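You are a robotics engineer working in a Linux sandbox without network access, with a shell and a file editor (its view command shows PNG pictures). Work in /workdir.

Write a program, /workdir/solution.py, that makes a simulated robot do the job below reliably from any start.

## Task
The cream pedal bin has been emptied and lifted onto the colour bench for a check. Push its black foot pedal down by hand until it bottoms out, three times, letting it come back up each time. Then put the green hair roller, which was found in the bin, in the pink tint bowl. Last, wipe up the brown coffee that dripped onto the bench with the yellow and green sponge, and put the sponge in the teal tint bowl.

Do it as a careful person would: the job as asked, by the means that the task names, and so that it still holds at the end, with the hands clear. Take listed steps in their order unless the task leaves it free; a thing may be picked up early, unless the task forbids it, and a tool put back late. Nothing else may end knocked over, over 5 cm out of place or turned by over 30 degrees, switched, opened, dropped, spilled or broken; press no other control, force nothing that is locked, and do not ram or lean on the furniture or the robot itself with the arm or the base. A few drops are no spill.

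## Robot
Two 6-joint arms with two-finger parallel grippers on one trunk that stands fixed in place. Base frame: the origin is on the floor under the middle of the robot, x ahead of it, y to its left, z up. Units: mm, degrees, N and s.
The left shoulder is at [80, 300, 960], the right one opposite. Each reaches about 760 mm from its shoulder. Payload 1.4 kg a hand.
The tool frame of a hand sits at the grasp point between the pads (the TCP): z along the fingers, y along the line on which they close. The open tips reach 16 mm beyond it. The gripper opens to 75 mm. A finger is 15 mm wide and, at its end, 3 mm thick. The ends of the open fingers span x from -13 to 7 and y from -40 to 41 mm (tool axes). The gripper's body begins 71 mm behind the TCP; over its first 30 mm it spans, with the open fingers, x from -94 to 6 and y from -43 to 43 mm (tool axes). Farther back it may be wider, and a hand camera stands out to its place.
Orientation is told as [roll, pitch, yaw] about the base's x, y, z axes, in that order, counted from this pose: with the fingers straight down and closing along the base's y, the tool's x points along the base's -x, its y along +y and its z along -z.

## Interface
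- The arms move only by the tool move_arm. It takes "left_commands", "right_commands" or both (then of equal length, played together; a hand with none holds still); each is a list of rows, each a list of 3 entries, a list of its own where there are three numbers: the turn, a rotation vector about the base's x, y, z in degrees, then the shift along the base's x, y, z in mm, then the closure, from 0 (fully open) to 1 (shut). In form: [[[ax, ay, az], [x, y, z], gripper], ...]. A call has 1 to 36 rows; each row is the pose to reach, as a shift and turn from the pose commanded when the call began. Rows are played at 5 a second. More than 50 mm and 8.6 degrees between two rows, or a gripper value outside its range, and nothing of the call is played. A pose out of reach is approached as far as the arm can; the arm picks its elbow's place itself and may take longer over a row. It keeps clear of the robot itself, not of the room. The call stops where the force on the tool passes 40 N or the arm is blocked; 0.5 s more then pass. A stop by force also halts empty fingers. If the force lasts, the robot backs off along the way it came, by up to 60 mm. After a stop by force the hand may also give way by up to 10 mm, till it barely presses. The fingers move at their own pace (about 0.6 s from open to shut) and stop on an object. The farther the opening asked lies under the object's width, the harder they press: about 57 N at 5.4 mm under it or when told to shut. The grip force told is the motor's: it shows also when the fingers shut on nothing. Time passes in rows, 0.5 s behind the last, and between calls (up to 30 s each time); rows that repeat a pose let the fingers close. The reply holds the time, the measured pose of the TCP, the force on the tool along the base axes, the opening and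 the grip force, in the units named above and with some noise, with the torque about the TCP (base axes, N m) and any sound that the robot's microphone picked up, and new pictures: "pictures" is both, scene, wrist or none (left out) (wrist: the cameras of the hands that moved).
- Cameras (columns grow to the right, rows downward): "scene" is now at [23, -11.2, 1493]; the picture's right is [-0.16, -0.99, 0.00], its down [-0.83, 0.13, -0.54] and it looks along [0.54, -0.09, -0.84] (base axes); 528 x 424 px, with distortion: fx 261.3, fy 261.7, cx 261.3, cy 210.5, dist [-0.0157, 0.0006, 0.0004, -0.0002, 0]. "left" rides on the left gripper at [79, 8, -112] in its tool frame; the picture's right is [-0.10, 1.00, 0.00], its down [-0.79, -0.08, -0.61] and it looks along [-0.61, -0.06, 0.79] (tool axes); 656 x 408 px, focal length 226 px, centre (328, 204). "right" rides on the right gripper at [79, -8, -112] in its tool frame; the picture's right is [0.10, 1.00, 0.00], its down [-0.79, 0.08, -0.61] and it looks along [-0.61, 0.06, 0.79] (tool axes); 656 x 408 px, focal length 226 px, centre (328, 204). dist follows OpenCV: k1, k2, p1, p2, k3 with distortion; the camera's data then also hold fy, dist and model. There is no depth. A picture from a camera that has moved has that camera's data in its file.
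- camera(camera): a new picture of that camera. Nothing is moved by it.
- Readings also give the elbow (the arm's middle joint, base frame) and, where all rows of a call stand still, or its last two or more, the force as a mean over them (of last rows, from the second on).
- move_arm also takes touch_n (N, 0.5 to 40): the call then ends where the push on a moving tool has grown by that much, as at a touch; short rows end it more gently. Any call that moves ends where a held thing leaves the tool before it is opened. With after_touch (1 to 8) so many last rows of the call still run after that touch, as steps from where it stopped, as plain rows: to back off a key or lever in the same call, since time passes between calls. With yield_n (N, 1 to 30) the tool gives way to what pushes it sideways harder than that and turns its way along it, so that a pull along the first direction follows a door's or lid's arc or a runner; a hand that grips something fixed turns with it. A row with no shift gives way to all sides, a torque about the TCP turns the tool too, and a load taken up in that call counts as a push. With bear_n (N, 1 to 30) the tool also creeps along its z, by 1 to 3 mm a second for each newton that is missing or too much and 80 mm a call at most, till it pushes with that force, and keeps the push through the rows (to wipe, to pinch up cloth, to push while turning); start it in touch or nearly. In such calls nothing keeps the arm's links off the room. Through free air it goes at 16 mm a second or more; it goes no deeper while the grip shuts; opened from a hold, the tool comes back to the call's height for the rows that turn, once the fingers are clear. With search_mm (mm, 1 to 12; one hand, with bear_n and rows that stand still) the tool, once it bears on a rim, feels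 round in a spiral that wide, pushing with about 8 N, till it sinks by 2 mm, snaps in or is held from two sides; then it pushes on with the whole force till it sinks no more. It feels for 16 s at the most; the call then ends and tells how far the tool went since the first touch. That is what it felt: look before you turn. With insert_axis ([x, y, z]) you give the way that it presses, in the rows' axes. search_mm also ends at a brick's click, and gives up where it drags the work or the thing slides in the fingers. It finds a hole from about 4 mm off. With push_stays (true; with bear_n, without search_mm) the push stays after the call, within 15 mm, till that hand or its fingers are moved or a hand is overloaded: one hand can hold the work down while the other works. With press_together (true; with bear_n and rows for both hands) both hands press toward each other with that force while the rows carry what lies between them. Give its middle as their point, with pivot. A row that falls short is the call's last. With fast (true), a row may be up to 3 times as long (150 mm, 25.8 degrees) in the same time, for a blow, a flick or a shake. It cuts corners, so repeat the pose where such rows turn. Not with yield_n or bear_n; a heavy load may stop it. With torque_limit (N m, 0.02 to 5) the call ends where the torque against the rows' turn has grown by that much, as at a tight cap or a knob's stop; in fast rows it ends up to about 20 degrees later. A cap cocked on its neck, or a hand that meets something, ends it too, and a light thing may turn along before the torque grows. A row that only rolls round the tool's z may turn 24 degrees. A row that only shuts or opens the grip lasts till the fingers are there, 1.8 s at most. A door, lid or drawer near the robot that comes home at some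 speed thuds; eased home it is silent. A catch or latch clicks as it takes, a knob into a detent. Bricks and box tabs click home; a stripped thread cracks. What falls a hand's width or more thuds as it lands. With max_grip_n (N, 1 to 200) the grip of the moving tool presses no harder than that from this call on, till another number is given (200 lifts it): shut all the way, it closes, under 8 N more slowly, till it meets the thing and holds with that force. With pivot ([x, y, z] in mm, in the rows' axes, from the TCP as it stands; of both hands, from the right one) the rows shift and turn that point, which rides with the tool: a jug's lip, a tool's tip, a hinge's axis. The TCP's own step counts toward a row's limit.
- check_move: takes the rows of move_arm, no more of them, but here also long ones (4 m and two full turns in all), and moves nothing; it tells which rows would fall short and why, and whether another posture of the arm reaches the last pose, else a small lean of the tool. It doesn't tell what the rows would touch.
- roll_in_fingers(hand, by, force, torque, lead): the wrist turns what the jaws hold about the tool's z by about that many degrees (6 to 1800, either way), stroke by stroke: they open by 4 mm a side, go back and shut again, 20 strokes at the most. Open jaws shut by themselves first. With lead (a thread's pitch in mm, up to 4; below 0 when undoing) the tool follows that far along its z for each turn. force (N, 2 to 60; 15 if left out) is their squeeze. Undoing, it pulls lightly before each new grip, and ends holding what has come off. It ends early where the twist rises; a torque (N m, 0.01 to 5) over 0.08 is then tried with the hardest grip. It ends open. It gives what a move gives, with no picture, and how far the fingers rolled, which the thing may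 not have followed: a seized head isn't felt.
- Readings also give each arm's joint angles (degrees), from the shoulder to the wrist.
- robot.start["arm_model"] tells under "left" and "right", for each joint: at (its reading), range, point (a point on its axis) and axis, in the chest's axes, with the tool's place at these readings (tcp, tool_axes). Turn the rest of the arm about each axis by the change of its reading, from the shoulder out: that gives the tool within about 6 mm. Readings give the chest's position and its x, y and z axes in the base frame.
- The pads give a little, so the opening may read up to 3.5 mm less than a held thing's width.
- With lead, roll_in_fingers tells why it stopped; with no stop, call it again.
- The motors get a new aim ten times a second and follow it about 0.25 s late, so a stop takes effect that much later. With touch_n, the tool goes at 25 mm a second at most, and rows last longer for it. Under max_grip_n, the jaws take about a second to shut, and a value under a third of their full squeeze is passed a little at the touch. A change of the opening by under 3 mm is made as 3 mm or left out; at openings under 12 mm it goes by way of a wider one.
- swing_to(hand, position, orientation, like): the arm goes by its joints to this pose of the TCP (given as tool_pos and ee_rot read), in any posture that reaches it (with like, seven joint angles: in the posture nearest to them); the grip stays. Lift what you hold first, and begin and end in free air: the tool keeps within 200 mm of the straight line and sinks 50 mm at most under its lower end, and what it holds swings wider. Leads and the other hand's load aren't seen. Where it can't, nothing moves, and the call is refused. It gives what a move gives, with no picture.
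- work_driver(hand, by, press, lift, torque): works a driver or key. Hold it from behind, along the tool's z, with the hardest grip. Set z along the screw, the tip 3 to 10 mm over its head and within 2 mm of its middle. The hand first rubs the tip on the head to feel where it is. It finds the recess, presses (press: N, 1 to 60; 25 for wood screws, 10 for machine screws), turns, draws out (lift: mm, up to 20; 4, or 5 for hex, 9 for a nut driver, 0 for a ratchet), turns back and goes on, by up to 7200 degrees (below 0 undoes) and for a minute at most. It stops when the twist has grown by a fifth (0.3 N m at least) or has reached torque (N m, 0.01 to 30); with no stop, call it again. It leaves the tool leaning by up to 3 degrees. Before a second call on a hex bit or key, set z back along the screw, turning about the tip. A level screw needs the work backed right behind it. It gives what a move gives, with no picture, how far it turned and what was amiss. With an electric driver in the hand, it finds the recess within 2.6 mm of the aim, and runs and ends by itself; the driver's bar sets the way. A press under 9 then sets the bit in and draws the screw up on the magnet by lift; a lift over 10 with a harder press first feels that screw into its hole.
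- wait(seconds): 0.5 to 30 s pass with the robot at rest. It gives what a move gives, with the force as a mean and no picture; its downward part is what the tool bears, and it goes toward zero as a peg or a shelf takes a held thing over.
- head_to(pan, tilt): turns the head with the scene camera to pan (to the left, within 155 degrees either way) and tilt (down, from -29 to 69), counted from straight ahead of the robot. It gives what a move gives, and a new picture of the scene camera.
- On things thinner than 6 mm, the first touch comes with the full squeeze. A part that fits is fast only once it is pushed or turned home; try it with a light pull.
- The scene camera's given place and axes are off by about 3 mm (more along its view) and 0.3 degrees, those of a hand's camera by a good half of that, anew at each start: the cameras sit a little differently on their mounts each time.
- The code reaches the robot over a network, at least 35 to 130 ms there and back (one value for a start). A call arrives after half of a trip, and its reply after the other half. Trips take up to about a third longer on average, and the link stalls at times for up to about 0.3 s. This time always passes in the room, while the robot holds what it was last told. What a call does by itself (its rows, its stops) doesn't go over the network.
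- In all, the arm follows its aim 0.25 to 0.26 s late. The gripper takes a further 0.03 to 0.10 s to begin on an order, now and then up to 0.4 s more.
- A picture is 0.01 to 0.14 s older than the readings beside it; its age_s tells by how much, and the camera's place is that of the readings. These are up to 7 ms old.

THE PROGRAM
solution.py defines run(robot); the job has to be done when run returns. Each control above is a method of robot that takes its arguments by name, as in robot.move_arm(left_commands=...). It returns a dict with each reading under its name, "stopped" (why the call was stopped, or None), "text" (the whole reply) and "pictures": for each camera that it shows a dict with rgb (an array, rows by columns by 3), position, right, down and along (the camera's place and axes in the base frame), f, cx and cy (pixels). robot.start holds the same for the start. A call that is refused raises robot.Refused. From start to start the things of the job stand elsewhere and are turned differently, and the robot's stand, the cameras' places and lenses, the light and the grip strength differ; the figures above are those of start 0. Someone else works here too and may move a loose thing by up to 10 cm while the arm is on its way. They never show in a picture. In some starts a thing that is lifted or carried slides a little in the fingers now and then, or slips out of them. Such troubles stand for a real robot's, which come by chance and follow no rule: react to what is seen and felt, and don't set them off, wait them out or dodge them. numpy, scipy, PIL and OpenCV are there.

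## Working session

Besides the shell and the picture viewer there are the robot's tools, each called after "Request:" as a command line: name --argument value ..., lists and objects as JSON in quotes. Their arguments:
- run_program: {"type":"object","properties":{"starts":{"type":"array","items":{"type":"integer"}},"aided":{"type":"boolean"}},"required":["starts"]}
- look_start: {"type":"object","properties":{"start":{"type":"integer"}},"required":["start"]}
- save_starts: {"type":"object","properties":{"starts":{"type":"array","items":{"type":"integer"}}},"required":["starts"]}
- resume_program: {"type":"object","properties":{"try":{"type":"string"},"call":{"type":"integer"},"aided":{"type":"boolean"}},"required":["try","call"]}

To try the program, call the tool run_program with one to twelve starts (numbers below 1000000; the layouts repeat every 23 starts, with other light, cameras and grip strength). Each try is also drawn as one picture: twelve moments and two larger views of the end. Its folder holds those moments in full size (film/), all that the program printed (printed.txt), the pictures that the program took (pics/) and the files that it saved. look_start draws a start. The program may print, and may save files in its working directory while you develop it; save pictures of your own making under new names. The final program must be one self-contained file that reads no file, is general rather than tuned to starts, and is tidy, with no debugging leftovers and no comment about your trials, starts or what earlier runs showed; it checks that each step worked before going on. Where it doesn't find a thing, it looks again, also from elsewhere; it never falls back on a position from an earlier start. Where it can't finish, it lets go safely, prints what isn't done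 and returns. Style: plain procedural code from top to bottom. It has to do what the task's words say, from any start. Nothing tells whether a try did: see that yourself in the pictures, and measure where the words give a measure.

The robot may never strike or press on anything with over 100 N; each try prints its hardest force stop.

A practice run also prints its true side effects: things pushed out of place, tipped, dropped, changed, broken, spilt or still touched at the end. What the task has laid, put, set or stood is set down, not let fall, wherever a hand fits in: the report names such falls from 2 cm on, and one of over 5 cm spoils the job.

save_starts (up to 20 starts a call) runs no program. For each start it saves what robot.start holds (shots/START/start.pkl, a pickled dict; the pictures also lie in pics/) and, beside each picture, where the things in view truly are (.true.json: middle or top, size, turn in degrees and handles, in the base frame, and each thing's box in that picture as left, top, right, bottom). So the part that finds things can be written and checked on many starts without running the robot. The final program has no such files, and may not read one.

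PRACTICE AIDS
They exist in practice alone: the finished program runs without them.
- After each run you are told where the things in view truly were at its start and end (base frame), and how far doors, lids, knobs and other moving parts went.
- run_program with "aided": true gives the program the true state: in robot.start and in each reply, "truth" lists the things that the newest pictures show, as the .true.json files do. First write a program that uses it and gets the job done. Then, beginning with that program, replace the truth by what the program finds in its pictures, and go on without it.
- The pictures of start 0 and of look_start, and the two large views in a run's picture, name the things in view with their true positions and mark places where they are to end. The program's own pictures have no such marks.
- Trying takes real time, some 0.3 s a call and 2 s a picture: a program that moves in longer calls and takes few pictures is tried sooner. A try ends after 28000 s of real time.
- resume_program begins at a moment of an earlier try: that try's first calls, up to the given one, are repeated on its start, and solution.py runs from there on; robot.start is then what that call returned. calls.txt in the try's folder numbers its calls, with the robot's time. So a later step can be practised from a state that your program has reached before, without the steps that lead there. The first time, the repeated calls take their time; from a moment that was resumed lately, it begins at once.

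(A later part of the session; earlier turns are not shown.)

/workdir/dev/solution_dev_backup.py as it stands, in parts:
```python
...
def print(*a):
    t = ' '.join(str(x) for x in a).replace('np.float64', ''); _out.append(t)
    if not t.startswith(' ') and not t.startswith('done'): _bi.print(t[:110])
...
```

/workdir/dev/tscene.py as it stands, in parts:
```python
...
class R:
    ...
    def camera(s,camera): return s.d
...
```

Request:
run_program --starts '[101,102,103,104,105,106,107,108,109,110,111,112]'

```text
start 101: the program ran to its end; ended at 281 s after 135 calls; force stops 0; side effects: none; picture: runs/019_start101/film.png
truly, at the start (base frame, mm): pedal middle [576.0, -5.0, 899.0], turned to -0.0 degrees (shut 0.0, open 6.0); hair roller middle [494.0, -152.0, 887.0], turned -63.0 degrees; tint bowl middle [538.0, -363.0, 888.0], turned 13.0 degrees; sponge middle [551.0, 86.0, 876.0]; tint bowl middle [750.0, 210.0, 888.0], turned 5.0 degrees; tint brush middle [529.0, 530.0, 863.0], turned 0.0 degrees; middle right top colour drawer middle [597.0, -418.0, 660.0], slid to 0.0 (shut 0.0, open 352.0); tint brush middle [529.0, 600.0, 863.0], turned 0.0 degrees; tint bowl middle [736.0, 382.0, 888.0], turned -90.0 degrees; kitchen scale tare button middle [688.0, 505.0, 879.0], slid to -0.0 (shut 0.0, open 2.0); hair tress middle [794.0, -322.0, 863.0], its own corners [[665.0, -279.0, 863.0], [663.0, -354.0, 863.0], [923.0, -359.0, 863.0], [924.0, -284.0, 863.0]], 100% lying open; hair tress middle [794.0, -222.0, 863.0], its own corners [[665.0, -179.0, 863.0], [663.0, -254.0, 864.0], [922.0, -259.0, 863.0], [924.0, -184.0, 863.0]], 100% lying open; hair tress middle [794.0, -422.0, 863.0], its own corners [[665.0, -379.0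, 863.0], [663.0, -454.0, 863.0], [923.0, -459.0, 863.0], [924.0, -384.0, 864.0]], 100% lying open; pedal bin middle [726.0, -5.0, 1032.0], turned -90.0 degrees; middle left colour door middle [438.0, 177.0, 458.0], turned to 0.0 degrees (shut 0.0, open 100.0)
truly, at the end (base frame, mm): pedal middle [576.0, -5.0, 899.0], turned to -0.0 degrees (shut 0.0, open 6.0); hair roller middle [517.0, -371.0, 891.0], turned -91.0 degrees; tint bowl middle [538.0, -363.0, 888.0], turned 13.0 degrees; sponge middle [731.0, 208.0, 901.0]; tint bowl middle [749.0, 210.0, 888.0], turned 6.0 degrees; tint brush middle [529.0, 530.0, 863.0], turned 0.0 degrees; tint brush middle [529.0, 600.0, 863.0], turned 0.0 degrees; colour cream tube middle [546.0, 740.0, 869.0], turned -90.0 degrees
truly, parts that move: pedal turns from 0 (shut) to 6 (open) degrees: -0 at the start, -0 to 6.5 on the way, -0 at the end; middle right top colour drawer slides from 0 (shut) to 352 (open) mm: 0 at the start, 0 to 0 on the way, 0 at the end; kitchen scale tare button slides from 0 (shut) to 2 (open) mm: -0 at the start, -0 to -0 on the way, -0 at the end; middle left colour door turns from 0 (shut) to 100 (open) degrees: 0 at the start, 0 to 0 on the way, 0 at the end; pedal bin lid turns from 0 (shut) to 94 (open) degrees: -0 at the start, -0 to 31.6 on the way, -0 at the end; 30 vol developer pump slides from 0 (shut) to 13 (open) mm: -0 at the start, -0 to -0 on the way, -0 at the end; 20 vol developer pump slides from 0 (shut) to 13 (open) mm: -0 at the start, -0 to -0 on the way, -0 at the end; foil feed button slides from 0 (shut) to 3 (open) mm: -0 at the start, -0 to -0 on the way, -0 at the end
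done: press the pedal three times
done: put the roller in the pink bowl
done: wipe up the coffee
done: put the sponge in the teal bowl

start 102: the program ran to its end; ended at 312 s after 154 calls; force stops 0; side effects: none; picture: runs/019_start102/film.png
truly, at the start (base frame, mm): pedal middle [590.0, -55.0, 899.0], turned to -0.0 degrees (shut 0.0, open 6.0); hair roller middle [561.0, -137.0, 887.0], turned -100.0 degrees; tint bowl middle [543.0, -480.0, 888.0], turned -127.0 degrees; sponge middle [527.0, 30.0, 876.0]; tint bowl middle [750.0, 152.0, 888.0], turned -90.0 degrees; tint brush middle [543.0, 480.0, 863.0], turned 0.0 degrees; tint brush middle [543.0, 550.0, 863.0], turned 0.0 degrees; kitchen scale tare button middle [702.0, 455.0, 879.0], slid to -0.0 (shut 0.0, open 2.0); tint bowl middle [750.0, 332.0, 888.0], turned -90.0 degrees; middle right top colour drawer middle [647.0, -468.0, 660.0], slid to 0.0 (shut 0.0, open 352.0); pedal bin middle [740.0, -55.0, 1032.0], turned -90.0 degrees; kitchen scale middle [788.0, 510.0, 869.0], turned -90.0 degrees; hair tress middle [844.0, -272.0, 863.0], its own corners [[715.0, -229.0, 863.0], [713.0, -304.0, 864.0], [972.0, -309.0, 863.0], [974.0, -234.0, 863.0]], 100% lying open
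truly, at the end (base frame, mm): pedal middle [590.0, -55.0, 899.0], turned to -0.0 degrees (shut 0.0, open 6.0); hair roller middle [554.0, -467.0, 891.0], turned -164.0 degrees; tint bowl middle [543.0, -480.0, 888.0], turned -127.0 degrees; sponge middle [750.0, 170.0, 901.0]; tint bowl middle [749.0, 152.0, 888.0], turned -89.0 degrees; tint brush middle [543.0, 550.0, 863.0], turned 0.0 degrees; tint brush middle [543.0, 480.0, 863.0], turned 0.0 degrees
truly, parts that move: pedal turns from 0 (shut) to 6 (open) degrees: -0 at the start, -0 to 6.5 on the way, -0 at the end; kitchen scale tare button slides from 0 (shut) to 2 (open) mm: -0 at the start, -0 to -0 on the way, -0 at the end; middle right top colour drawer slides from 0 (shut) to 352 (open) mm: 0 at the start, 0 to 0 on the way, 0 at the end; pedal bin lid turns from 0 (shut) to 94 (open) degrees: -0 at the start, -0 to 42.4 on the way, -0 at the end; 30 vol developer pump slides from 0 (shut) to 13 (open) mm: -0 at the start, -0 to -0 on the way, -0 at the end; foil feed button slides from 0 (shut) to 3 (open) mm: -0 at the start, -0 to -0 on the way, -0 at the end; flat iron arm turns from 9 (shut) to 0 (open) degrees: 9 at the start, 9 to 9 on the way, 9 at the end; middle left colour door turns from 0 (shut) to 100 (open) degrees: 0 at the start, 0 to 0 on the way, 0 at the end
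done: press the pedal three times
done: put the roller in the pink bowl
done: wipe up the coffee
done: put the sponge in the teal bowl

start 103: the program ran to its end; ended at 248 s after 122 calls; force stops 0; side effects: none; picture: runs/019_start103/film.png
truly, at the start (base frame, mm): pedal middle [561.0, -24.0, 899.0], turned to -0.0 degrees (shut 0.0, open 6.0); hair roller middle [521.0, -125.0, 887.0], turned -123.0 degrees; tint bowl middle [528.0, -349.0, 888.0], turned 125.0 degrees; sponge middle [505.0, 62.0, 876.0]; tint bowl middle [722.0, 183.0, 888.0], turned -90.0 degrees; tint brush middle [515.0, 511.0, 863.0], turned 0.0 degrees; tint brush middle [515.0, 581.0, 863.0], turned 0.0 degrees; middle right top colour drawer middle [597.0, -418.0, 660.0], slid to 0.0 (shut 0.0, open 352.0); kitchen scale tare button middle [674.0, 486.0, 879.0], slid to -0.0 (shut 0.0, open 2.0); tint bowl middle [722.0, 363.0, 888.0], turned -90.0 degrees; hair tress middle [794.0, -322.0, 863.0], its own corners [[665.0, -279.0, 863.0], [663.0, -354.0, 863.0], [923.0, -359.0, 863.0], [924.0, -284.0, 863.0]], 100% lying open; hair tress middle [794.0, -222.0, 863.0], its own corners [[665.0, -179.0, 863.0], [663.0, -254.0, 864.0], [922.0, -259.0, 863.0], [924.0, -184.0, 863.0]], 100% lying open; hair tress middle [794.0, -422.0, 863.0], its own corners [[665.0, -379.0, 863.0], [663.0, -454.0, 863.0], [923.0, -459.0, 863.0], [924.0, -384.0, 864.0]], 100% lying open; pedal bin middle [711.0, -24.0, 1032.0], turned -90.0 degrees; kitchen scale middle [760.0, 541.0, 869.0], turned -90.0 degrees
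truly, at the end (base frame, mm): pedal middle [561.0, -24.0, 899.0], turned to -0.0 degrees (shut 0.0, open 6.0); hair roller middle [541.0, -363.0, 891.0], turned -163.0 degrees; tint bowl middle [528.0, -349.0, 888.0], turned 125.0 degrees; sponge middle [722.0, 199.0, 900.0]; tint bowl middle [722.0, 183.0, 888.0], turned -90.0 degrees; tint brush middle [515.0, 581.0, 863.0], turned 0.0 degrees; tint brush middle [515.0, 511.0, 863.0], turned 0.0 degrees; colour cream tube middle [546.0, 740.0, 869.0], turned -90.0 degrees
truly, parts that move: pedal turns from 0 (shut) to 6 (open) degrees: -0 at the start, -0 to 6.5 on the way, -0 at the end; middle right top colour drawer slides from 0 (shut) to 352 (open) mm: 0 at the start, 0 to 0 on the way, 0 at the end; kitchen scale tare button slides from 0 (shut) to 2 (open) mm: -0 at the start, -0 to -0 on the way, -0 at the end; pedal bin lid turns from 0 (shut) to 94 (open) degrees: -0 at the start, -0 to 27.4 on the way, -0 at the end; 30 vol developer pump slides from 0 (shut) to 13 (open) mm: -0 at the start, -0 to -0 on the way, -0 at the end; flat iron arm turns from 9 (shut) to 0 (open) degrees: 9 at the start, 9 to 9 on the way, 9 at the end; middle left colour door turns from 0 (shut) to 100 (open) degrees: 0 at the start, 0 to 0 on the way, 0 at the end; foil feed button slides from 0 (shut) to 3 (open) mm: -0 at the start, -0 to -0 on the way, -0 at the end
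done: press the pedal three times
done: put the roller in the pink bowl
done: wipe up the coffee
done: put the sponge in the teal bowl

start 104: the program ran to its end; ended at 288 s after 156 calls; force stops 0; side effects: tintbowl was pushed out of place; picture: runs/019_start104/film.png
truly, at the start (base frame, mm): pedal middle [501.0, 45.0, 899.0], turned to -0.0 degrees (shut 0.0, open 6.0); hair roller middle [475.0, -85.0, 887.0], turned 153.0 degrees; tint bowl middle [476.0, -223.0, 888.0], turned -180.0 degrees; sponge middle [454.0, 184.0, 876.0]; tint bowl middle [661.0, 252.0, 888.0], turned -90.0 degrees; tint brush middle [454.0, 580.0, 863.0], turned 0.0 degrees; tint bowl middle [661.0, 432.0, 888.0], turned -90.0 degrees; kitchen scale tare button middle [613.0, 555.0, 879.0], slid to -0.0 (shut 0.0, open 2.0); middle right top colour drawer middle [547.0, -368.0, 660.0], slid to 0.0 (shut 0.0, open 352.0); pedal bin middle [651.0, 45.0, 1032.0], turned -90.0 degrees; tint brush middle [454.0, 650.0, 863.0], turned 0.0 degrees; kitchen scale middle [699.0, 610.0, 869.0], turned -90.0 degrees; middle left colour door middle [388.0, 227.0, 458.0], turned to 0.0 degrees (shut 0.0, open 100.0); hair tress middle [744.0, -272.0, 863.0], its own corners [[615.0, -229.0, 863.0], [613.0, -304.0, 863.0], [873.0, -309.0, 863.0], [874.0, -234.0, 863.0]], 100% lying open; hair tress middle [744.0, -372.0, 863.0], its own corners [[615.0, -329.0, 863.0], [613.0, -404.0, 863.0], [873.0, -409.0, 863.0], [874.0, -334.0, 864.0]], 100% lying open
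truly, at the end (base frame, mm): pedal middle [501.0, 45.0, 899.0], turned to -0.0 degrees (shut 0.0, open 6.0); hair roller middle [487.0, -458.0, 891.0], turned -167.0 degrees; tint bowl middle [466.0, -452.0, 888.0], turned 165.0 degrees; sponge middle [661.0, 270.0, 898.0]; tint bowl middle [661.0, 252.0, 888.0], turned -90.0 degrees; tint brush middle [454.0, 580.0, 863.0], turned 0.0 degrees; tint brush middle [454.0, 650.0, 863.0], turned 0.0 degrees; paddle brush middle [420.0, -826.0, 874.0], turned -93.0 degrees; colour cream tube middle [496.0, 790.0, 869.0], turned -90.0 degrees
truly, parts that move: pedal turns from 0 (shut) to 6 (open) degrees: -0 at the start, -0 to 6.5 on the way, -0 at the end; kitchen scale tare button slides from 0 (shut) to 2 (open) mm: -0 at the start, -0 to -0 on the way, -0 at the end; middle right top colour drawer slides from 0 (shut) to 352 (open) mm: 0 at the start, 0 to 0 on the way, 0 at the end; middle left colour door turns from 0 (shut) to 100 (open) degrees: 0 at the start, 0 to 0 on the way, 0 at the end; pedal bin lid turns from 0 (shut) to 94 (open) degrees: -0 at the start, -0 to 32.1 on the way, -0 at the end; wringer crank turns from 0 (shut) to 360 (open) degrees: 0 at the start, 0 to 0 on the way, 0 at the end; 30 vol developer pump slides from 0 (shut) to 13 (open) mm: -0 at the start, -0 to -0 on the way, -0 at the end; flat iron arm turns from 9 (shut) to 0 (open) degrees: 9 at the start, 9 to 9 on the way, 9 at the end
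the pink bowl is not where it was
the pink bowl is not where it was
the pink bowl is not where it was
done: press the pedal three times
done: put the roller in the pink bowl
done: wipe up the coffee
done: put the sponge in the teal bowl

start 105: the program ran to its end; ended at 241 s after 121 calls; force stops 0; side effects: none; picture: runs/019_start105/film.png
truly, at the start (base frame, mm): pedal middle [548.0, -5.0, 899.0], turned to -0.0 degrees (shut 0.0, open 6.0); hair roller middle [531.0, -95.0, 887.0], turned -123.0 degrees; tint bowl middle [527.0, -420.0, 888.0], turned -137.0 degrees; sponge middle [512.0, 163.0, 876.0]; tint bowl middle [709.0, 202.0, 888.0], turned -90.0 degrees; tint brush middle [502.0, 530.0, 863.0], turned 0.0 degrees; middle right top colour drawer middle [597.0, -418.0, 660.0], slid to 0.0 (shut 0.0, open 352.0); tint bowl middle [709.0, 382.0, 888.0], turned -90.0 degrees; tint brush middle [502.0, 600.0, 863.0], turned 0.0 degrees; kitchen scale tare button middle [661.0, 505.0, 879.0], slid to -0.0 (shut 0.0, open 2.0); hair tress middle [794.0, -322.0, 863.0], its own corners [[665.0, -279.0, 863.0], [663.0, -354.0, 863.0], [923.0, -359.0, 863.0], [924.0, -284.0, 863.0]], 100% lying open; hair tress middle [794.0, -222.0, 863.0], its own corners [[665.0, -179.0, 863.0], [663.0, -254.0, 864.0], [922.0, -259.0, 863.0], [924.0, -184.0, 863.0]], 100% lying open; hair tress middle [794.0, -422.0, 863.0], its own corners [[665.0, -379.0, 863.0], [663.0, -454.0, 863.0], [923.0, -459.0, 863.0], [924.0, -384.0, 864.0]], 100% lying open; pedal bin middle [698.0, -5.0, 1032.0], turned -90.0 degrees; kitchen scale middle [747.0, 560.0, 869.0], turned -90.0 degrees; middle left colour door middle [438.0, 177.0, 458.0], turned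 to 0.0 degrees (shut 0.0, open 100.0)
truly, at the end (base frame, mm): pedal middle [548.0, -5.0, 899.0], turned to -0.0 degrees (shut 0.0, open 6.0); hair roller middle [541.0, -409.0, 891.0], turned 170.0 degrees; tint bowl middle [527.0, -420.0, 888.0], turned -137.0 degrees; sponge middle [711.0, 219.0, 900.0]; tint bowl middle [709.0, 202.0, 888.0], turned -90.0 degrees; tint brush middle [502.0, 530.0, 863.0], turned 0.0 degrees; tint brush middle [502.0, 600.0, 863.0], turned 0.0 degrees; colour cream tube middle [546.0, 740.0, 869.0], turned -90.0 degrees
truly, parts that move: pedal turns from 0 (shut) to 6 (open) degrees: -0 at the start, -0 to 6.5 on the way, -0 at the end; middle right top colour drawer slides from 0 (shut) to 352 (open) mm: 0 at the start, 0 to 0 on the way, 0 at the end; kitchen scale tare button slides from 0 (shut) to 2 (open) mm: -0 at the start, -0 to -0 on the way, -0 at the end; middle left colour door turns from 0 (shut) to 100 (open) degrees: 0 at the start, 0 to 0 on the way, 0 at the end; pedal bin lid turns from 0 (shut) to 94 (open) degrees: -0 at the start, -0 to 32.3 on the way, -0 at the end; 30 vol developer pump slides from 0 (shut) to 13 (open) mm: -0 at the start, -0 to -0 on the way, -0 at the end; foil feed button slides from 0 (shut) to 3 (open) mm: -0 at the start, -0 to -0 on the way, -0 at the end; flat iron arm turns from 9 (shut) to 0 (open) degrees: 9 at the start, 9 to 9 on the way, 9 at the end
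left arm: stopped in row 6 (left hand): the held thing left the tool; the commanded pose is now the measured one
done: press the pedal three times
done: put the roller in the pink bowl
done: wipe up the coffee
done: put the sponge in the teal bowl

start 106: the program ran to its end; ended at 240 s after 119 calls; force stops 0; side effects: none; picture: runs/019_start106/film.png
truly, at the start (base frame, mm): pedal middle [538.0, 45.0, 899.0], turned to -0.0 degrees (shut 0.0, open 6.0); hair roller middle [506.0, -22.0, 887.0], turned 122.0 degrees; tint bowl middle [550.0, -274.0, 888.0], turned -131.0 degrees; sponge middle [489.0, 133.0, 876.0]; tint bowl middle [699.0, 252.0, 888.0], turned -90.0 degrees; tint brush middle [492.0, 580.0, 863.0], turned 0.0 degrees; middle right top colour drawer middle [597.0, -368.0, 660.0], slid to 0.0 (shut 0.0, open 352.0); tint bowl middle [699.0, 432.0, 888.0], turned -90.0 degrees; kitchen scale tare button middle [651.0, 555.0, 879.0], slid to -0.0 (shut 0.0, open 2.0); tint brush middle [492.0, 650.0, 863.0], turned 0.0 degrees; pedal bin middle [688.0, 45.0, 1032.0], turned -90.0 degrees; hair tress middle [794.0, -272.0, 863.0], its own corners [[665.0, -229.0, 863.0], [663.0, -304.0, 863.0], [923.0, -309.0, 863.0], [924.0, -234.0, 863.0]], 100% lying open; hair tress middle [794.0, -372.0, 863.0], its own corners [[665.0, -329.0, 863.0], [663.0, -404.0, 863.0], [923.0, -409.0, 863.0], [924.0, -334.0, 864.0]], 100% lying open; hair tress middle [794.0, -172.0, 863.0], its own corners [[665.0, -129.0, 863.0], [663.0, -204.0, 864.0], [922.0, -209.0, 863.0], [924.0, -134.0, 863.0]], 100% lying open; middle left colour door middle [438.0, 227.0, 458.0], turned to 0.0 degrees (shut 0.0, open 100.0)
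truly, at the end (base frame, mm): pedal middle [538.0, 45.0, 899.0], turned to -0.0 degrees (shut 0.0, open 6.0); hair roller middle [564.0, -259.0, 891.0], turned 76.0 degrees; tint bowl middle [550.0, -273.0, 888.0], turned -131.0 degrees; sponge middle [696.0, 270.0, 897.0]; tint bowl middle [696.0, 252.0, 888.0], turned -89.0 degrees; tint brush middle [492.0, 580.0, 863.0], turned 0.0 degrees; tint brush middle [492.0, 650.0, 863.0], turned 0.0 degrees; paddle brush middle [470.0, -826.0, 874.0], turned -93.0 degrees
truly, parts that move: pedal turns from 0 (shut) to 6 (open) degrees: -0 at the start, -0 to 6.5 on the way, -0 at the end; middle right top colour drawer slides from 0 (shut) to 352 (open) mm: 0 at the start, 0 to 0 on the way, 0 at the end; kitchen scale tare button slides from 0 (shut) to 2 (open) mm: -0 at the start, -0 to -0 on the way, -0 at the end; middle left colour door turns from 0 (shut) to 100 (open) degrees: 0 at the start, 0 to 0 on the way, 0 at the end; pedal bin lid turns from 0 (shut) to 94 (open) degrees: -0 at the start, -0 to 41.1 on the way, -0 at the end; 30 vol developer pump slides from 0 (shut) to 13 (open) mm: -0 at the start, -0 to -0 on the way, -0 at the end; foil feed button slides from 0 (shut) to 3 (open) mm: -0 at the start, -0 to -0 on the way, -0 at the end; flat iron arm turns from 9 (shut) to 0 (open) degrees: 9 at the start, 9 to 9 on the way, 9 at the end
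done: press the pedal three times
done: put the roller in the pink bowl
done: wipe up the coffee
done: put the sponge in the teal bowl

start 107: the program ran to its end; ended at 249 s after 123 calls; force stops 0; side effects: none; picture: runs/019_start107/film.png
truly, at the start (base frame, mm): pedal middle [536.0, -55.0, 899.0], turned to -0.0 degrees (shut 0.0, open 6.0); hair roller middle [502.0, -152.0, 887.0], turned 13.0 degrees; tint bowl middle [484.0, -352.0, 888.0], turned 54.0 degrees; sponge middle [471.0, 90.0, 876.0]; tint bowl middle [682.0, 163.0, 888.0], turned 174.0 degrees; tint brush middle [490.0, 480.0, 863.0], turned 0.0 degrees; tint brush middle [490.0, 550.0, 863.0], turned 0.0 degrees; tint bowl middle [697.0, 332.0, 888.0], turned -90.0 degrees; kitchen scale middle [735.0, 510.0, 869.0], turned -90.0 degrees; middle right top colour drawer middle [597.0, -468.0, 660.0], slid to 0.0 (shut 0.0, open 352.0); colour cream tube middle [546.0, 690.0, 869.0], turned -90.0 degrees; tube cap middle [610.0, 690.0, 874.0], turned -90.0 degrees
truly, at the end (base frame, mm): pedal middle [536.0, -55.0, 899.0], turned to -0.0 degrees (shut 0.0, open 6.0); hair roller middle [518.0, -424.0, 891.0], turned -34.0 degrees; tint bowl middle [529.0, -411.0, 888.0], turned 56.0 degrees; sponge middle [699.0, 164.0, 900.0]; tint bowl middle [680.0, 164.0, 888.0], turned 177.0 degrees; tint brush middle [490.0, 550.0, 863.0], turned 0.0 degrees; tint brush middle [490.0, 480.0, 863.0], turned 0.0 degrees; colour cream tube middle [546.0, 690.0, 869.0], turned -90.0 degrees; colour cream tube middle [546.0, 745.0, 869.0], turned -90.0 degrees; tube cap middle [610.0, 690.0, 874.0], turned -90.0 degrees
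truly, parts that move: pedal turns from 0 (shut) to 6 (open) degrees: -0 at the start, -0 to 6.5 on the way, -0 at the end; middle right top colour drawer slides from 0 (shut) to 352 (open) mm: 0 at the start, 0 to 0 on the way, 0 at the end; wringer crank turns from 0 (shut) to 360 (open) degrees: 0 at the start, 0 to 0 on the way, 0 at the end; pedal bin lid turns from 0 (shut) to 94 (open) degrees: -0 at the start, -0 to 26 on the way, -0 at the end; 30 vol developer pump slides from 0 (shut) to 13 (open) mm: -0 at the start, -0 to -0 on the way, -0 at the end; foil feed button slides from 0 (shut) to 3 (open) mm: -0 at the start, -0 to -0 on the way, -0 at the end; flat iron arm turns from 9 (shut) to 0 (open) degrees: 9 at the start, 9 to 9 on the way, 9 at the end; middle left colour door turns from 0 (shut) to 100 (open) degrees: 0 at the start, 0 to 0 on the way, 0 at the end
the pink bowl is not where it was
done: press the pedal three times
done: put the roller in the pink bowl
done: wipe up the coffee
done: put the sponge in the teal bowl

start 108: the program ran to its end; ended at 272 s after 132 calls; force stops 0; side effects: none; picture: runs/019_start108/film.png
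truly, at the start (base frame, mm): pedal middle [538.0, -5.0, 899.0], turned to -0.0 degrees (shut 0.0, open 6.0); hair roller middle [475.0, -59.0, 887.0], turned 124.0 degrees; tint bowl middle [533.0, -313.0, 888.0], turned -158.0 degrees; sponge middle [497.0, 84.0, 876.0]; tint bowl middle [699.0, 202.0, 888.0], turned -90.0 degrees; tint brush middle [492.0, 530.0, 863.0], turned 0.0 degrees; tint bowl middle [699.0, 382.0, 888.0], turned -90.0 degrees; tint brush middle [492.0, 600.0, 863.0], turned 0.0 degrees; middle right top colour drawer middle [597.0, -418.0, 660.0], slid to 0.0 (shut 0.0, open 352.0); kitchen scale tare button middle [651.0, 505.0, 879.0], slid to -0.0 (shut 0.0, open 2.0); hair tress middle [794.0, -322.0, 863.0], its own corners [[665.0, -279.0, 863.0], [663.0, -354.0, 863.0], [923.0, -359.0, 863.0], [924.0, -284.0, 863.0]], 100% lying open; hair tress middle [794.0, -222.0, 863.0], its own corners [[665.0, -179.0, 863.0], [663.0, -254.0, 864.0], [922.0, -259.0, 863.0], [924.0, -184.0, 863.0]], 100% lying open; pedal bin middle [688.0, -5.0, 1032.0], turned -90.0 degrees; hair tress middle [794.0, -422.0, 863.0], its own corners [[665.0, -379.0, 863.0], [663.0, -454.0, 863.0], [923.0, -459.0, 863.0], [924.0, -384.0, 864.0]], 100% lying open; kitchen scale middle [737.0, 560.0, 869.0], turned -90.0 degrees; middle left colour door middle [438.0, 177.0, 458.0], turned to 0.0 degrees (shut 0.0, open 100.0)
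truly, at the end (base frame, mm): pedal middle [538.0, -5.0, 899.0], turned to -0.0 degrees (shut 0.0, open 6.0); hair roller middle [551.0, -307.0, 891.0], turned 93.0 degrees; tint bowl middle [533.0, -313.0, 888.0], turned -158.0 degrees; sponge middle [700.0, 217.0, 896.0]; tint bowl middle [700.0, 201.0, 888.0], turned -90.0 degrees; tint brush middle [492.0, 530.0, 863.0], turned 0.0 degrees; tint brush middle [492.0, 600.0, 863.0], turned 0.0 degrees; colour cream tube middle [546.0, 740.0, 869.0], turned -90.0 degrees
truly, parts that move: pedal turns from 0 (shut) to 6 (open) degrees: -0 at the start, -0 to 6.5 on the way, -0 at the end; middle right top colour drawer slides from 0 (shut) to 352 (open) mm: 0 at the start, 0 to 0 on the way, 0 at the end; kitchen scale tare button slides from 0 (shut) to 2 (open) mm: -0 at the start, -0 to -0 on the way, -0 at the end; middle left colour door turns from 0 (shut) to 100 (open) degrees: 0 at the start, 0 to 0 on the way, 0 at the end; pedal bin lid turns from 0 (shut) to 94 (open) degrees: -0 at the start, -0 to 20 on the way, -0 at the end; 30 vol developer pump slides from 0 (shut) to 13 (open) mm: -0 at the start, -0 to -0 on the way, -0 at the end; wringer crank turns from 0 (shut) to 360 (open) degrees: 0 at the start, 0 to 0 on the way, 0 at the end; 20 vol developer pump slides from 0 (shut) to 13 (open) mm: -0 at the start, -0 to -0 on the way, -0 at the end
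done: press the pedal three times
done: put the roller in the pink bowl
done: wipe up the coffee
done: put the sponge in the teal bowl

start 109: the program ran to its end; ended at 316 s after 155 calls; force stops 0; side effects: none; picture: runs/019_start109/film.png
truly, at the start (base frame, mm): pedal middle [611.0, -29.0, 899.0], turned to -0.0 degrees (shut 0.0, open 6.0); hair roller middle [585.0, -150.0, 887.0], turned 59.0 degrees; tint bowl middle [573.0, -286.0, 888.0], turned -171.0 degrees; sponge middle [532.0, 77.0, 876.0]; tint bowl middle [739.0, 189.0, 888.0], turned -179.0 degrees; tint brush middle [565.0, 506.0, 863.0], turned 0.0 degrees; tint brush middle [565.0, 576.0, 863.0], turned 0.0 degrees; middle right top colour drawer middle [647.0, -418.0, 660.0], slid to 0.0 (shut 0.0, open 352.0); kitchen scale tare button middle [724.0, 481.0, 879.0], slid to -0.0 (shut 0.0, open 2.0); tint bowl middle [772.0, 358.0, 888.0], turned -90.0 degrees; hair tress middle [844.0, -322.0, 863.0], its own corners [[715.0, -279.0, 863.0], [713.0, -354.0, 863.0], [973.0, -359.0, 863.0], [974.0, -284.0, 863.0]], 100% lying open
truly, at the end (base frame, mm): pedal middle [611.0, -29.0, 899.0], turned to -0.0 degrees (shut 0.0, open 6.0); hair roller middle [507.0, -78.0, 887.0], turned 15.0 degrees; tint bowl middle [563.0, -266.0, 888.0], turned -165.0 degrees; sponge middle [751.0, 191.0, 898.0]; tint bowl middle [731.0, 189.0, 888.0], turned -178.0 degrees; tint brush middle [565.0, 506.0, 863.0], turned 0.0 degrees; tint brush middle [565.0, 576.0, 863.0], turned 0.0 degrees
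truly, parts that move: pedal turns from 0 (shut) to 6 (open) degrees: -0 at the start, -0 to 6.5 on the way, -0 at the end; middle right top colour drawer slides from 0 (shut) to 352 (open) mm: 0 at the start, 0 to 0 on the way, 0 at the end; kitchen scale tare button slides from 0 (shut) to 2 (open) mm: -0 at the start, -0 to -0 on the way, -0 at the end; pedal bin lid turns from 0 (shut) to 94 (open) degrees: -0 at the start, -0 to 33.2 on the way, -0 at the end; 30 vol developer pump slides from 0 (shut) to 13 (open) mm: -0 at the start, -0 to -0 on the way, -0 at the end; foil feed button slides from 0 (shut) to 3 (open) mm: -0 at the start, -0 to -0 on the way, -0 at the end; middle left colour door turns from 0 (shut) to 100 (open) degrees: 0 at the start, 0 to 0 on the way, 0 at the end; wringer crank turns from 0 (shut) to 360 (open) degrees: 0 at the start, 0 to 0 on the way, 0 at the end
the sponge is not where it was
the sponge hangs askew
left arm: stopped in row 4 (left hand): the held thing left the tool; the commanded pose is now the measured one
done: press the pedal three times
done: put the roller in the pink bowl
done: wipe up the coffee
done: put the sponge in the teal bowl

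start 110: the program ran to its end; ended at 320 s after 183 calls; force stops 0; side effects: benchsponge on the floor; picture: runs/019_start110/film.png
truly, at the start (base frame, mm): pedal middle [561.0, 30.0, 899.0], turned to -0.0 degrees (shut 0.0, open 6.0); hair roller middle [515.0, -65.0, 887.0], turned -145.0 degrees; tint bowl middle [531.0, -322.0, 888.0], turned -149.0 degrees; sponge middle [523.0, 98.0, 876.0]; tint bowl middle [722.0, 237.0, 888.0], turned -90.0 degrees; tint brush middle [515.0, 565.0, 863.0], turned 0.0 degrees; middle right top colour drawer middle [597.0, -368.0, 660.0], slid to 0.0 (shut 0.0, open 352.0); tint bowl middle [722.0, 417.0, 888.0], turned -90.0 degrees; tint brush middle [515.0, 635.0, 863.0], turned 0.0 degrees; kitchen scale tare button middle [674.0, 540.0, 879.0], slid to -0.0 (shut 0.0, open 2.0); hair tress middle [794.0, -272.0, 863.0], its own corners [[665.0, -229.0, 863.0], [663.0, -304.0, 863.0], [923.0, -309.0, 863.0], [924.0, -234.0, 863.0]], 100% lying open; hair tress middle [794.0, -372.0, 863.0], its own corners [[665.0, -329.0, 863.0], [663.0, -404.0, 863.0], [923.0, -409.0, 863.0], [924.0, -334.0, 864.0]], 100% lying open; hair tress middle [794.0, -172.0, 863.0], its own corners [[665.0, -129.0, 863.0], [663.0, -204.0, 864.0], [922.0, -209.0, 863.0], [924.0, -134.0, 863.0]], 100% lying open; pedal bin middle [711.0, 30.0, 1032.0], turned -90.0 degrees; middle left colour door middle [438.0, 227.0, 458.0], turned to 0.0 degrees (shut 0.0, open 100.0)
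truly, at the end (base frame, mm): pedal middle [561.0, 30.0, 899.0], turned to -0.0 degrees (shut 0.0, open 6.0); hair roller middle [549.0, -316.0, 891.0], turned 180.0 degrees; tint bowl middle [531.0, -322.0, 888.0], turned -149.0 degrees; sponge middle [446.0, 863.0, 16.0]; tint bowl middle [716.0, 238.0, 888.0], turned -83.0 degrees; tint brush middle [515.0, 565.0, 863.0], turned 0.0 degrees; tint brush middle [515.0, 635.0, 863.0], turned 0.0 degrees; paddle brush middle [470.0, -826.0, 874.0], turned -93.0 degrees
truly, parts that move: pedal turns from 0 (shut) to 6 (open) degrees: -0 at the start, -0 to 6.5 on the way, -0 at the end; middle right top colour drawer slides from 0 (shut) to 352 (open) mm: 0 at the start, 0 to 0 on the way, 0 at the end; kitchen scale tare button slides from 0 (shut) to 2 (open) mm: -0 at the start, -0 to -0 on the way, -0 at the end; middle left colour door turns from 0 (shut) to 100 (open) degrees: 0 at the start, 0 to 0 on the way, 0 at the end; pedal bin lid turns from 0 (shut) to 94 (open) degrees: -0 at the start, -0 to 20.7 on the way, -0 at the end; 30 vol developer pump slides from 0 (shut) to 13 (open) mm: -0 at the start, -0 to -0 on the way, -0 at the end; flat iron arm turns from 9 (shut) to 0 (open) degrees: 9 at the start, 9 to 9 on the way, 9 at the end; wringer crank turns from 0 (shut) to 360 (open) degrees: 0 at the start, 0 to 0 on the way, 0 at the end
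not found: sponge
not found: sponge
not found: sponge
not found: sponge
not found: sponge
not found: sponge
done: press the pedal three times
done: put the roller in the pink bowl
done: wipe up the coffee
NOT DONE: put the sponge in the teal bowl

start 111: the program ran to its end; ended at 285 s after 167 calls; force stops 0; side effects: benchsponge on the floor; picture: runs/019_start111/film.png
truly, at the start (base frame, mm): pedal middle [511.0, 54.0, 899.0], turned to -0.0 degrees (shut 0.0, open 6.0); hair roller middle [469.0, 4.0, 887.0], turned 165.0 degrees; tint bowl middle [515.0, -229.0, 888.0], turned -4.0 degrees; sponge middle [421.0, 234.0, 876.0]; tint bowl middle [672.0, 261.0, 888.0], turned -90.0 degrees; middle right top colour drawer middle [547.0, -368.0, 660.0], slid to 0.0 (shut 0.0, open 352.0); tint brush middle [465.0, 589.0, 863.0], turned 0.0 degrees; tint bowl middle [672.0, 441.0, 888.0], turned -90.0 degrees; tint brush middle [465.0, 659.0, 863.0], turned 0.0 degrees; kitchen scale tare button middle [624.0, 564.0, 879.0], slid to -0.0 (shut 0.0, open 2.0); pedal bin middle [661.0, 54.0, 1032.0], turned -90.0 degrees; hair tress middle [744.0, -272.0, 863.0], its own corners [[615.0, -229.0, 863.0], [613.0, -304.0, 863.0], [873.0, -309.0, 863.0], [874.0, -234.0, 863.0]], 100% lying open; middle left colour door middle [388.0, 227.0, 458.0], turned to 0.0 degrees (shut 0.0, open 100.0); hair tress middle [744.0, -372.0, 863.0], its own corners [[615.0, -329.0, 863.0], [613.0, -404.0, 863.0], [873.0, -409.0, 863.0], [874.0, -334.0, 864.0]], 100% lying open
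truly, at the end (base frame, mm): pedal middle [511.0, 54.0, 899.0], turned to -0.0 degrees (shut 0.0, open 6.0); hair roller middle [504.0, -227.0, 891.0], turned 136.0 degrees; tint bowl middle [515.0, -229.0, 888.0], turned -4.0 degrees; sponge middle [-8.0, 699.0, 16.0]; tint bowl middle [672.0, 261.0, 888.0], turned -90.0 degrees; tint brush middle [465.0, 589.0, 863.0], turned 0.0 degrees; tint brush middle [465.0, 659.0, 863.0], turned 0.0 degrees; colour cream tube middle [496.0, 790.0, 869.0], turned -90.0 degrees; paddle brush middle [420.0, -826.0, 874.0], turned -93.0 degrees
truly, parts that move: pedal turns from 0 (shut) to 6 (open) degrees: -0 at the start, -0 to 6.5 on the way, -0 at the end; middle right top colour drawer slides from 0 (shut) to 352 (open) mm: 0 at the start, 0 to 0 on the way, 0 at the end; kitchen scale tare button slides from 0 (shut) to 2 (open) mm: -0 at the start, -0 to -0 on the way, -0 at the end; middle left colour door turns from 0 (shut) to 100 (open) degrees: 0 at the start, 0 to 0 on the way, 0 at the end; pedal bin lid turns from 0 (shut) to 94 (open) degrees: -0 at the start, -0 to 29.6 on the way, -0 at the end; 30 vol developer pump slides from 0 (shut) to 13 (open) mm: -0 at the start, -0 to -0 on the way, -0 at the end; wringer crank turns from 0 (shut) to 360 (open) degrees: 0 at the start, 0 to 0 on the way, 0 at the end; 20 vol developer pump slides from 0 (shut) to 13 (open) mm: -0 at the start, -0 to -0 on the way, -0 at the end
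not found: sponge
not found: sponge
not found: sponge
not found: sponge
not found: sponge
not found: sponge
done: press the pedal three times
done: put the roller in the pink bowl
done: wipe up the coffee
NOT DONE: put the sponge in the teal bowl

start 112: the program ran to its end; ended at 239 s after 115 calls; force stops 0; side effects: none; picture: runs/019_start112/film.png
truly, at the start (base frame, mm): pedal middle [539.0, -5.0, 899.0], turned to -0.0 degrees (shut 0.0, open 6.0); hair roller middle [490.0, -99.0, 887.0], turned 103.0 degrees; tint bowl middle [515.0, -245.0, 888.0], turned 179.0 degrees; sponge middle [504.0, 132.0, 876.0]; tint bowl middle [733.0, 212.0, 888.0], turned -176.0 degrees; tint brush middle [492.0, 530.0, 863.0], turned 0.0 degrees; tint bowl middle [699.0, 382.0, 888.0], turned -90.0 degrees; tint brush middle [492.0, 600.0, 863.0], turned 0.0 degrees; kitchen scale tare button middle [651.0, 505.0, 879.0], slid to -0.0 (shut 0.0, open 2.0); middle right top colour drawer middle [597.0, -418.0, 660.0], slid to 0.0 (shut 0.0, open 352.0); pedal bin middle [689.0, -5.0, 1032.0], turned -90.0 degrees; kitchen scale middle [737.0, 560.0, 869.0], turned -90.0 degrees; middle left colour door middle [438.0, 177.0, 458.0], turned to 0.0 degrees (shut 0.0, open 100.0)
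truly, at the end (base frame, mm): pedal middle [539.0, -5.0, 899.0], turned to -0.0 degrees (shut 0.0, open 6.0); hair roller middle [536.0, -244.0, 891.0], turned 84.0 degrees; tint bowl middle [515.0, -245.0, 888.0], turned 179.0 degrees; sponge middle [751.0, 210.0, 900.0]; tint bowl middle [731.0, 211.0, 888.0], turned -175.0 degrees; tint brush middle [492.0, 530.0, 863.0], turned 0.0 degrees; tint brush middle [492.0, 600.0, 863.0], turned 0.0 degrees; colour cream tube middle [546.0, 740.0, 869.0], turned -90.0 degrees
truly, parts that move: pedal turns from 0 (shut) to 6 (open) degrees: -0 at the start, -0 to 6.5 on the way, -0 at the end; kitchen scale tare button slides from 0 (shut) to 2 (open) mm: -0 at the start, -0 to -0 on the way, -0 at the end; middle right top colour drawer slides from 0 (shut) to 352 (open) mm: 0 at the start, 0 to 0 on the way, 0 at the end; middle left colour door turns from 0 (shut) to 100 (open) degrees: 0 at the start, 0 to 0 on the way, 0 at the end; pedal bin lid turns from 0 (shut) to 94 (open) degrees: -0 at the start, -0 to 28.3 on the way, -0 at the end; 30 vol developer pump slides from 0 (shut) to 13 (open) mm: -0 at the start, -0 to -0 on the way, -0 at the end; foil feed button slides from 0 (shut) to 3 (open) mm: -0 at the start, -0 to -0 on the way, -0 at the end; 20 vol developer pump slides from 0 (shut) to 13 (open) mm: -0 at the start, -0 to -0 on the way, -0 at the end
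done: press the pedal three times
done: put the roller in the pink bowl
done: wipe up the coffee
done: put the sponge in the teal bowl
```

View /workdir/runs/019_start110/film.png

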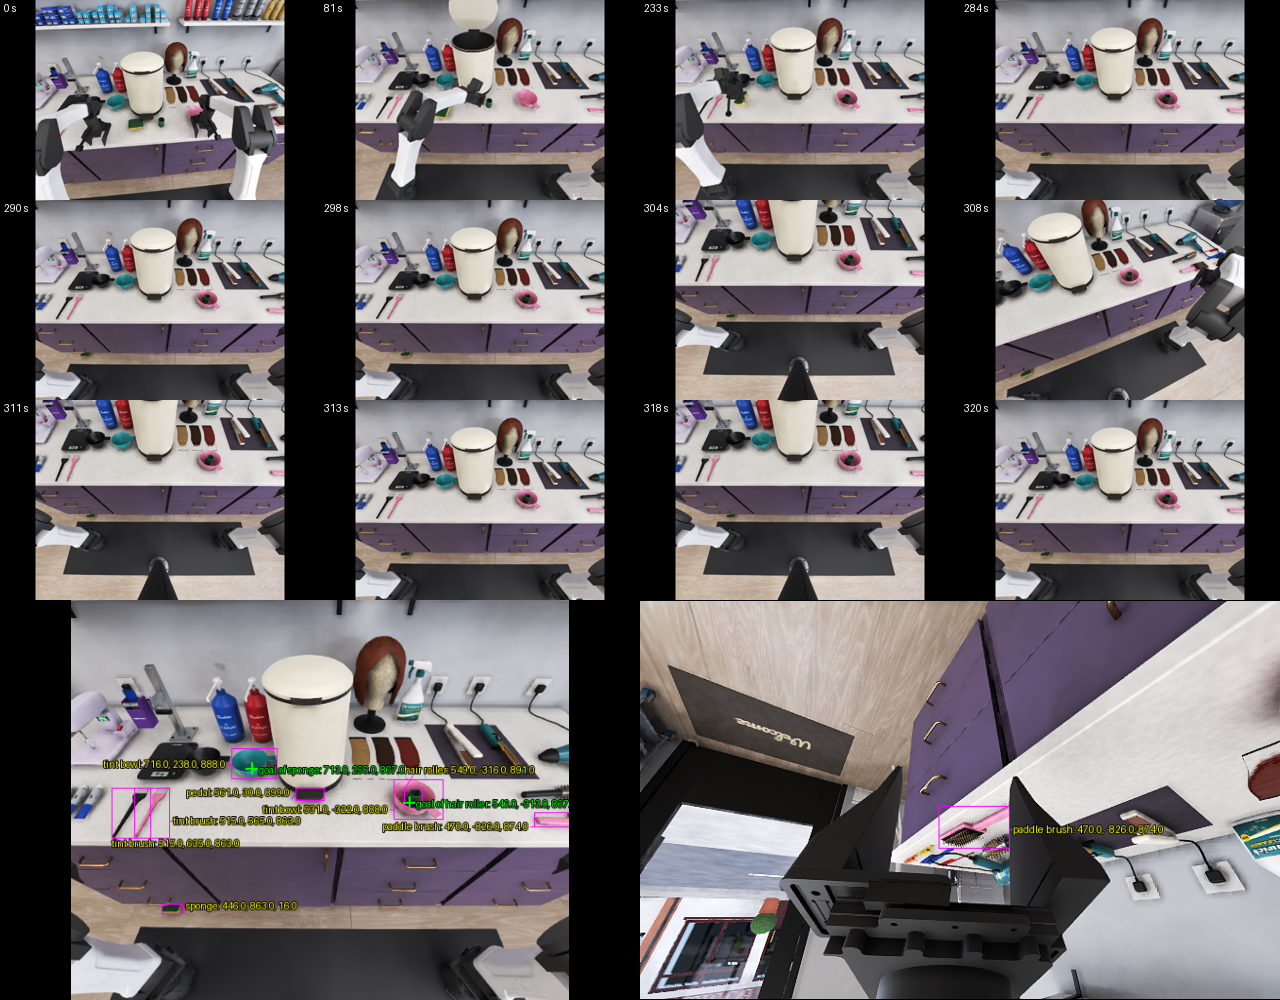

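```bash
cd /workdir && ls runs/019_start110/pics | tr '\n' ' '; sed -n '105,150p' runs/019_start110/calls.txt | cut -c1-200
```

```text
000_left.json 000_left.png 000_right.json 000_right.png 000_scene.json 000_scene.png 006_scene.json 006_scene.png 007_scene.json 007_scene.png 010_left.json 010_left.png 012_left.json 012_left.png 014_left.json 014_left.png 019_left.json 019_left.png 032_scene.json 032_scene.png 033_scene.json 033_scene.png 036_left.json 036_left.png 040_left.json 040_left.png 057_scene.json 057_scene.png 071_scene.json 071_scene.png 085_scene.json 085_scene.png 090_scene.json 090_scene.png 092_right.json 092_right.png 095_right.json 095_right.png 097_right.json 097_right.png 101_right.json 101_right.png 102_right.json 102_right.png 104_right.json 104_right.png 106_right.json 106_right.png 114_scene.json 114_scene.png 115_scene.json 115_scene.png 117_left.json 117_left.png 119_left.json 119_left.png 121_left.json 121_left.png 125_left.json 125_left.png 144_scene.json 144_scene.png 145_left.json 145_left.png 147_left.json 147_left.png 149_left.json 149_left.png 157_scene.json 157_scene.png 158_scene.json 158_scene.png 159_scene.json 159_scene.png 160_scene.json 160_scene.png 161_scene.json 161_scene.png 162_scene.json 162_scene.png 163_scene.json 163_scene.png 164_scene.json 164_scene.png 165_scene.json 165_scene.png 166_scene.json 166_scene.png 167_scene.json 167_scene.png 168_scene.json 168_scene.png 169_scene.json 169_scene.png 170_scene.json 170_scene.png 171_scene.json 171_scene.png 172_scene.json 172_scene.png 173_scene.json 173_scene.png 174_scene.json 174_scene.png 175_scene.json 175_scene.png 176_scene.json 176_scene.png 177_scene.json 177_scene.png 178_scene.json 178_scene.png 179_scene.json 179_scene.png 180_scene.json 180_scene.png 181_scene.json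 181_scene.png 182_scene.json 182_scene.png 183_scene.json 183_scene.png 184_scene.json 184_scene.png 185_scene.json 185_scene.png 186_scene.json 186_scene.png 187_scene.json 187_scene.png 188_scene.json 188_scene.png 189_scene.json 189_scene.png 190_scene.json 190_scene.png 191_scene.json 191_scene.png 192_scene.json 192_scene.png 193_scene.json 193_scene.png 194_scene.json 194_scene.png 195_scene.json 195_scene.png 196_scene.json 196_scene.png 197_scene.json 197_scene.png 198_scene.json 198_scene.png 199_scene.json 199_scene.png 200_scene.json 200_scene.png 201_scene.json 201_scene.png 202_scene.json 202_scene.png 203_scene.json 203_scene.png 204_scene.json 204_scene.png 205_scene.json 205_scene.png 206_scene.json 206_scene.png 207_scene.json 207_scene.png 208_scene.json 208_scene.png 209_scene.json 209_scene.png 210_scene.json 210_scene.png 211_scene.json 211_scene.png 105 220.6 s move_arm
106 228.4 s move_arm
107 229.4 s move_arm
108 231.4 s move_arm
109 232.6 s move_arm
110 234.2 s move_arm
111 236.1 s move_arm
112 243.9 s move_arm
113 251.7 s move_arm
114 252.5 s move_arm
115 254.7 s move_arm
116 256.6 s move_arm
117 256.6 s camera
118 256.8 s camera
119 260.4 s move_arm
120 260.4 s camera
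121 262.5 s move_arm
122 262.6 s camera
123 264.9 s move_arm
124 266.1 s move_arm
125 267.9 s move_arm
126 269.3 s move_arm
127 270.9 s move_arm
128 275.7 s move_arm
129 275.8 s camera
130 276.5 s camera
131 278.4 s head_to
132 278.5 s camera
133 280.1 s head_to
134 280.2 s camera
135 281.6 s head_to
136 281.7 s camera
137 283.0 s head_to
138 283.1 s camera
139 283.7 s camera
140 285.6 s head_to
141 285.7 s camera
142 287.4 s head_to
143 287.5 s camera
144 288.9 s head_to
145 289.0 s camera
146 290.3 s head_to
147 290.4 s camera
148 291.1 s camera
149 293.0 s head_to
150 293.2 s camera
```

```bash
cd /workdir && ls runs/019_start110/film runs/019_start111/film; ls runs/019_start111/pics | grep png | sed -n '22,40p' | tr '\n' ' '; python - <<'EOF'
import cv2,numpy as np,glob
ims=[]
for r,names in (('110',['125_left','145_left','147_left','149_left']),):
    for n in names:
        ims.append(cv2.imread(f'runs/019_start{r}/pics/{n}.png'))
cv2.imwrite('dev/z.png',np.vstack([np.hstack(ims[:2]),np.hstack(ims[2:])]))
EOF
cat runs/019_start110/pics/149_left.json
```

```text
runs/019_start110/film:
00_0s.png
01_81s.png
02_233s.png
03_284s.png
04_290s.png
05_298s.png
06_304s.png
07_308s.png
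08_311s.png
09_313s.png
10_318s.png
11_320s.png

runs/019_start111/film:
00_0s.png
01_87s.png
02_205s.png
03_250s.png
04_258s.png
05_263s.png
06_269s.png
07_273s.png
08_276s.png
09_280s.png
10_284s.png
11_285s.png
093_scene.png 095_left.png 097_left.png 100_left.png 104_left.png 122_scene.png 123_left.png 125_left.png 127_left.png 138_scene.png 139_scene.png 140_scene.png 141_scene.png 142_scene.png 143_scene.png 144_scene.png 145_scene.png 146_scene.png 147_scene.png {"position": [573.4, 262.1, 980.4], "right": [0.0715, 0.9974, -0.0092], "down": [-0.0176, 0.0105, 0.9998], "along": [0.9973, -0.0713, 0.0183], "f": 226.2, "cx": 328.0, "cy": 204.0, "age_s": 0.014}
```

View /workdir/dev/z.png

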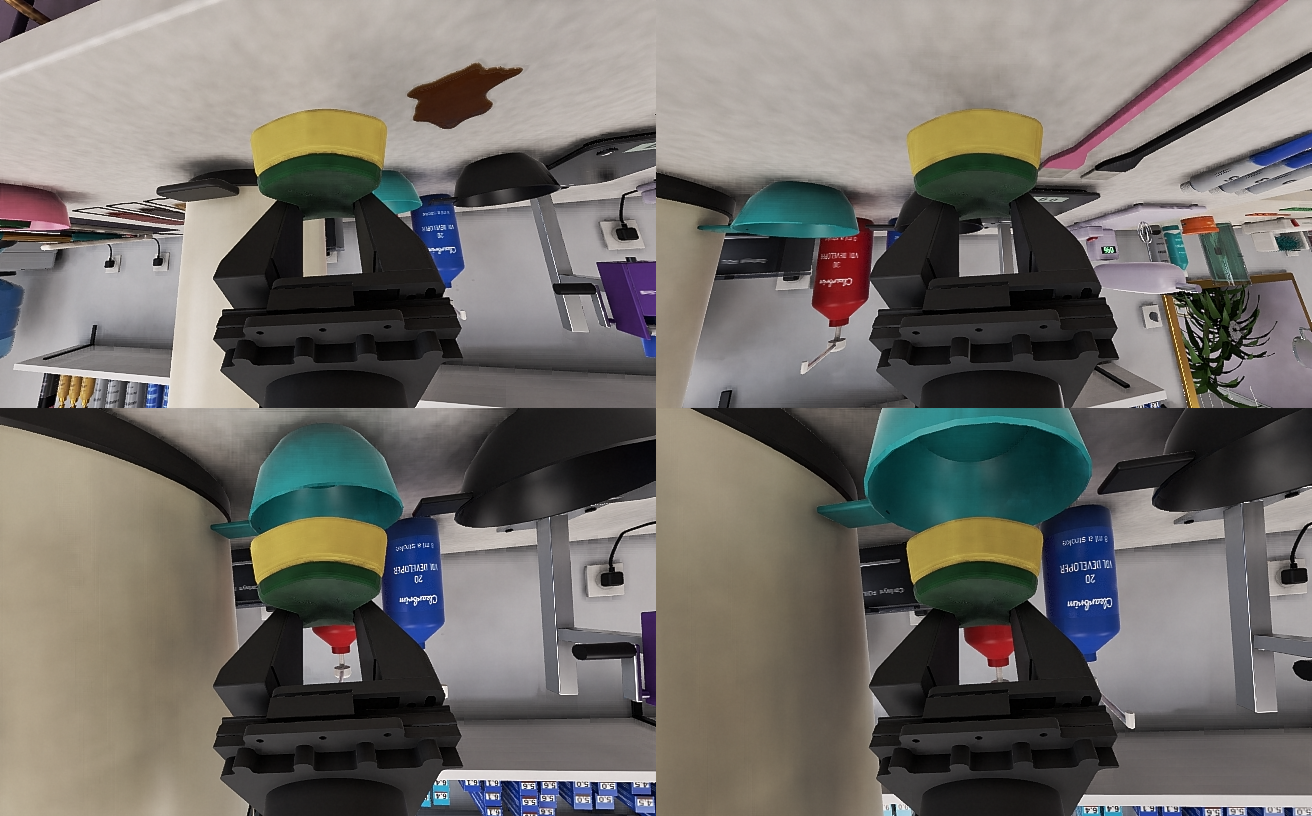

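```bash
cd /workdir && cp solution.py dev/final_v1.py && cat > solution.py <<'EOF'
def run(robot):
    s = robot.start
    print({k: s[k] for k in s if k.startswith('left_')})
    print(s['text'][:300])
    for cam in ('left', 'scene'):
        r = robot.camera(camera=cam)
        print([t for t in r.get('truth') or [] if t['name'] == 'sponge'])
EOF
```

```text
(no output)
```

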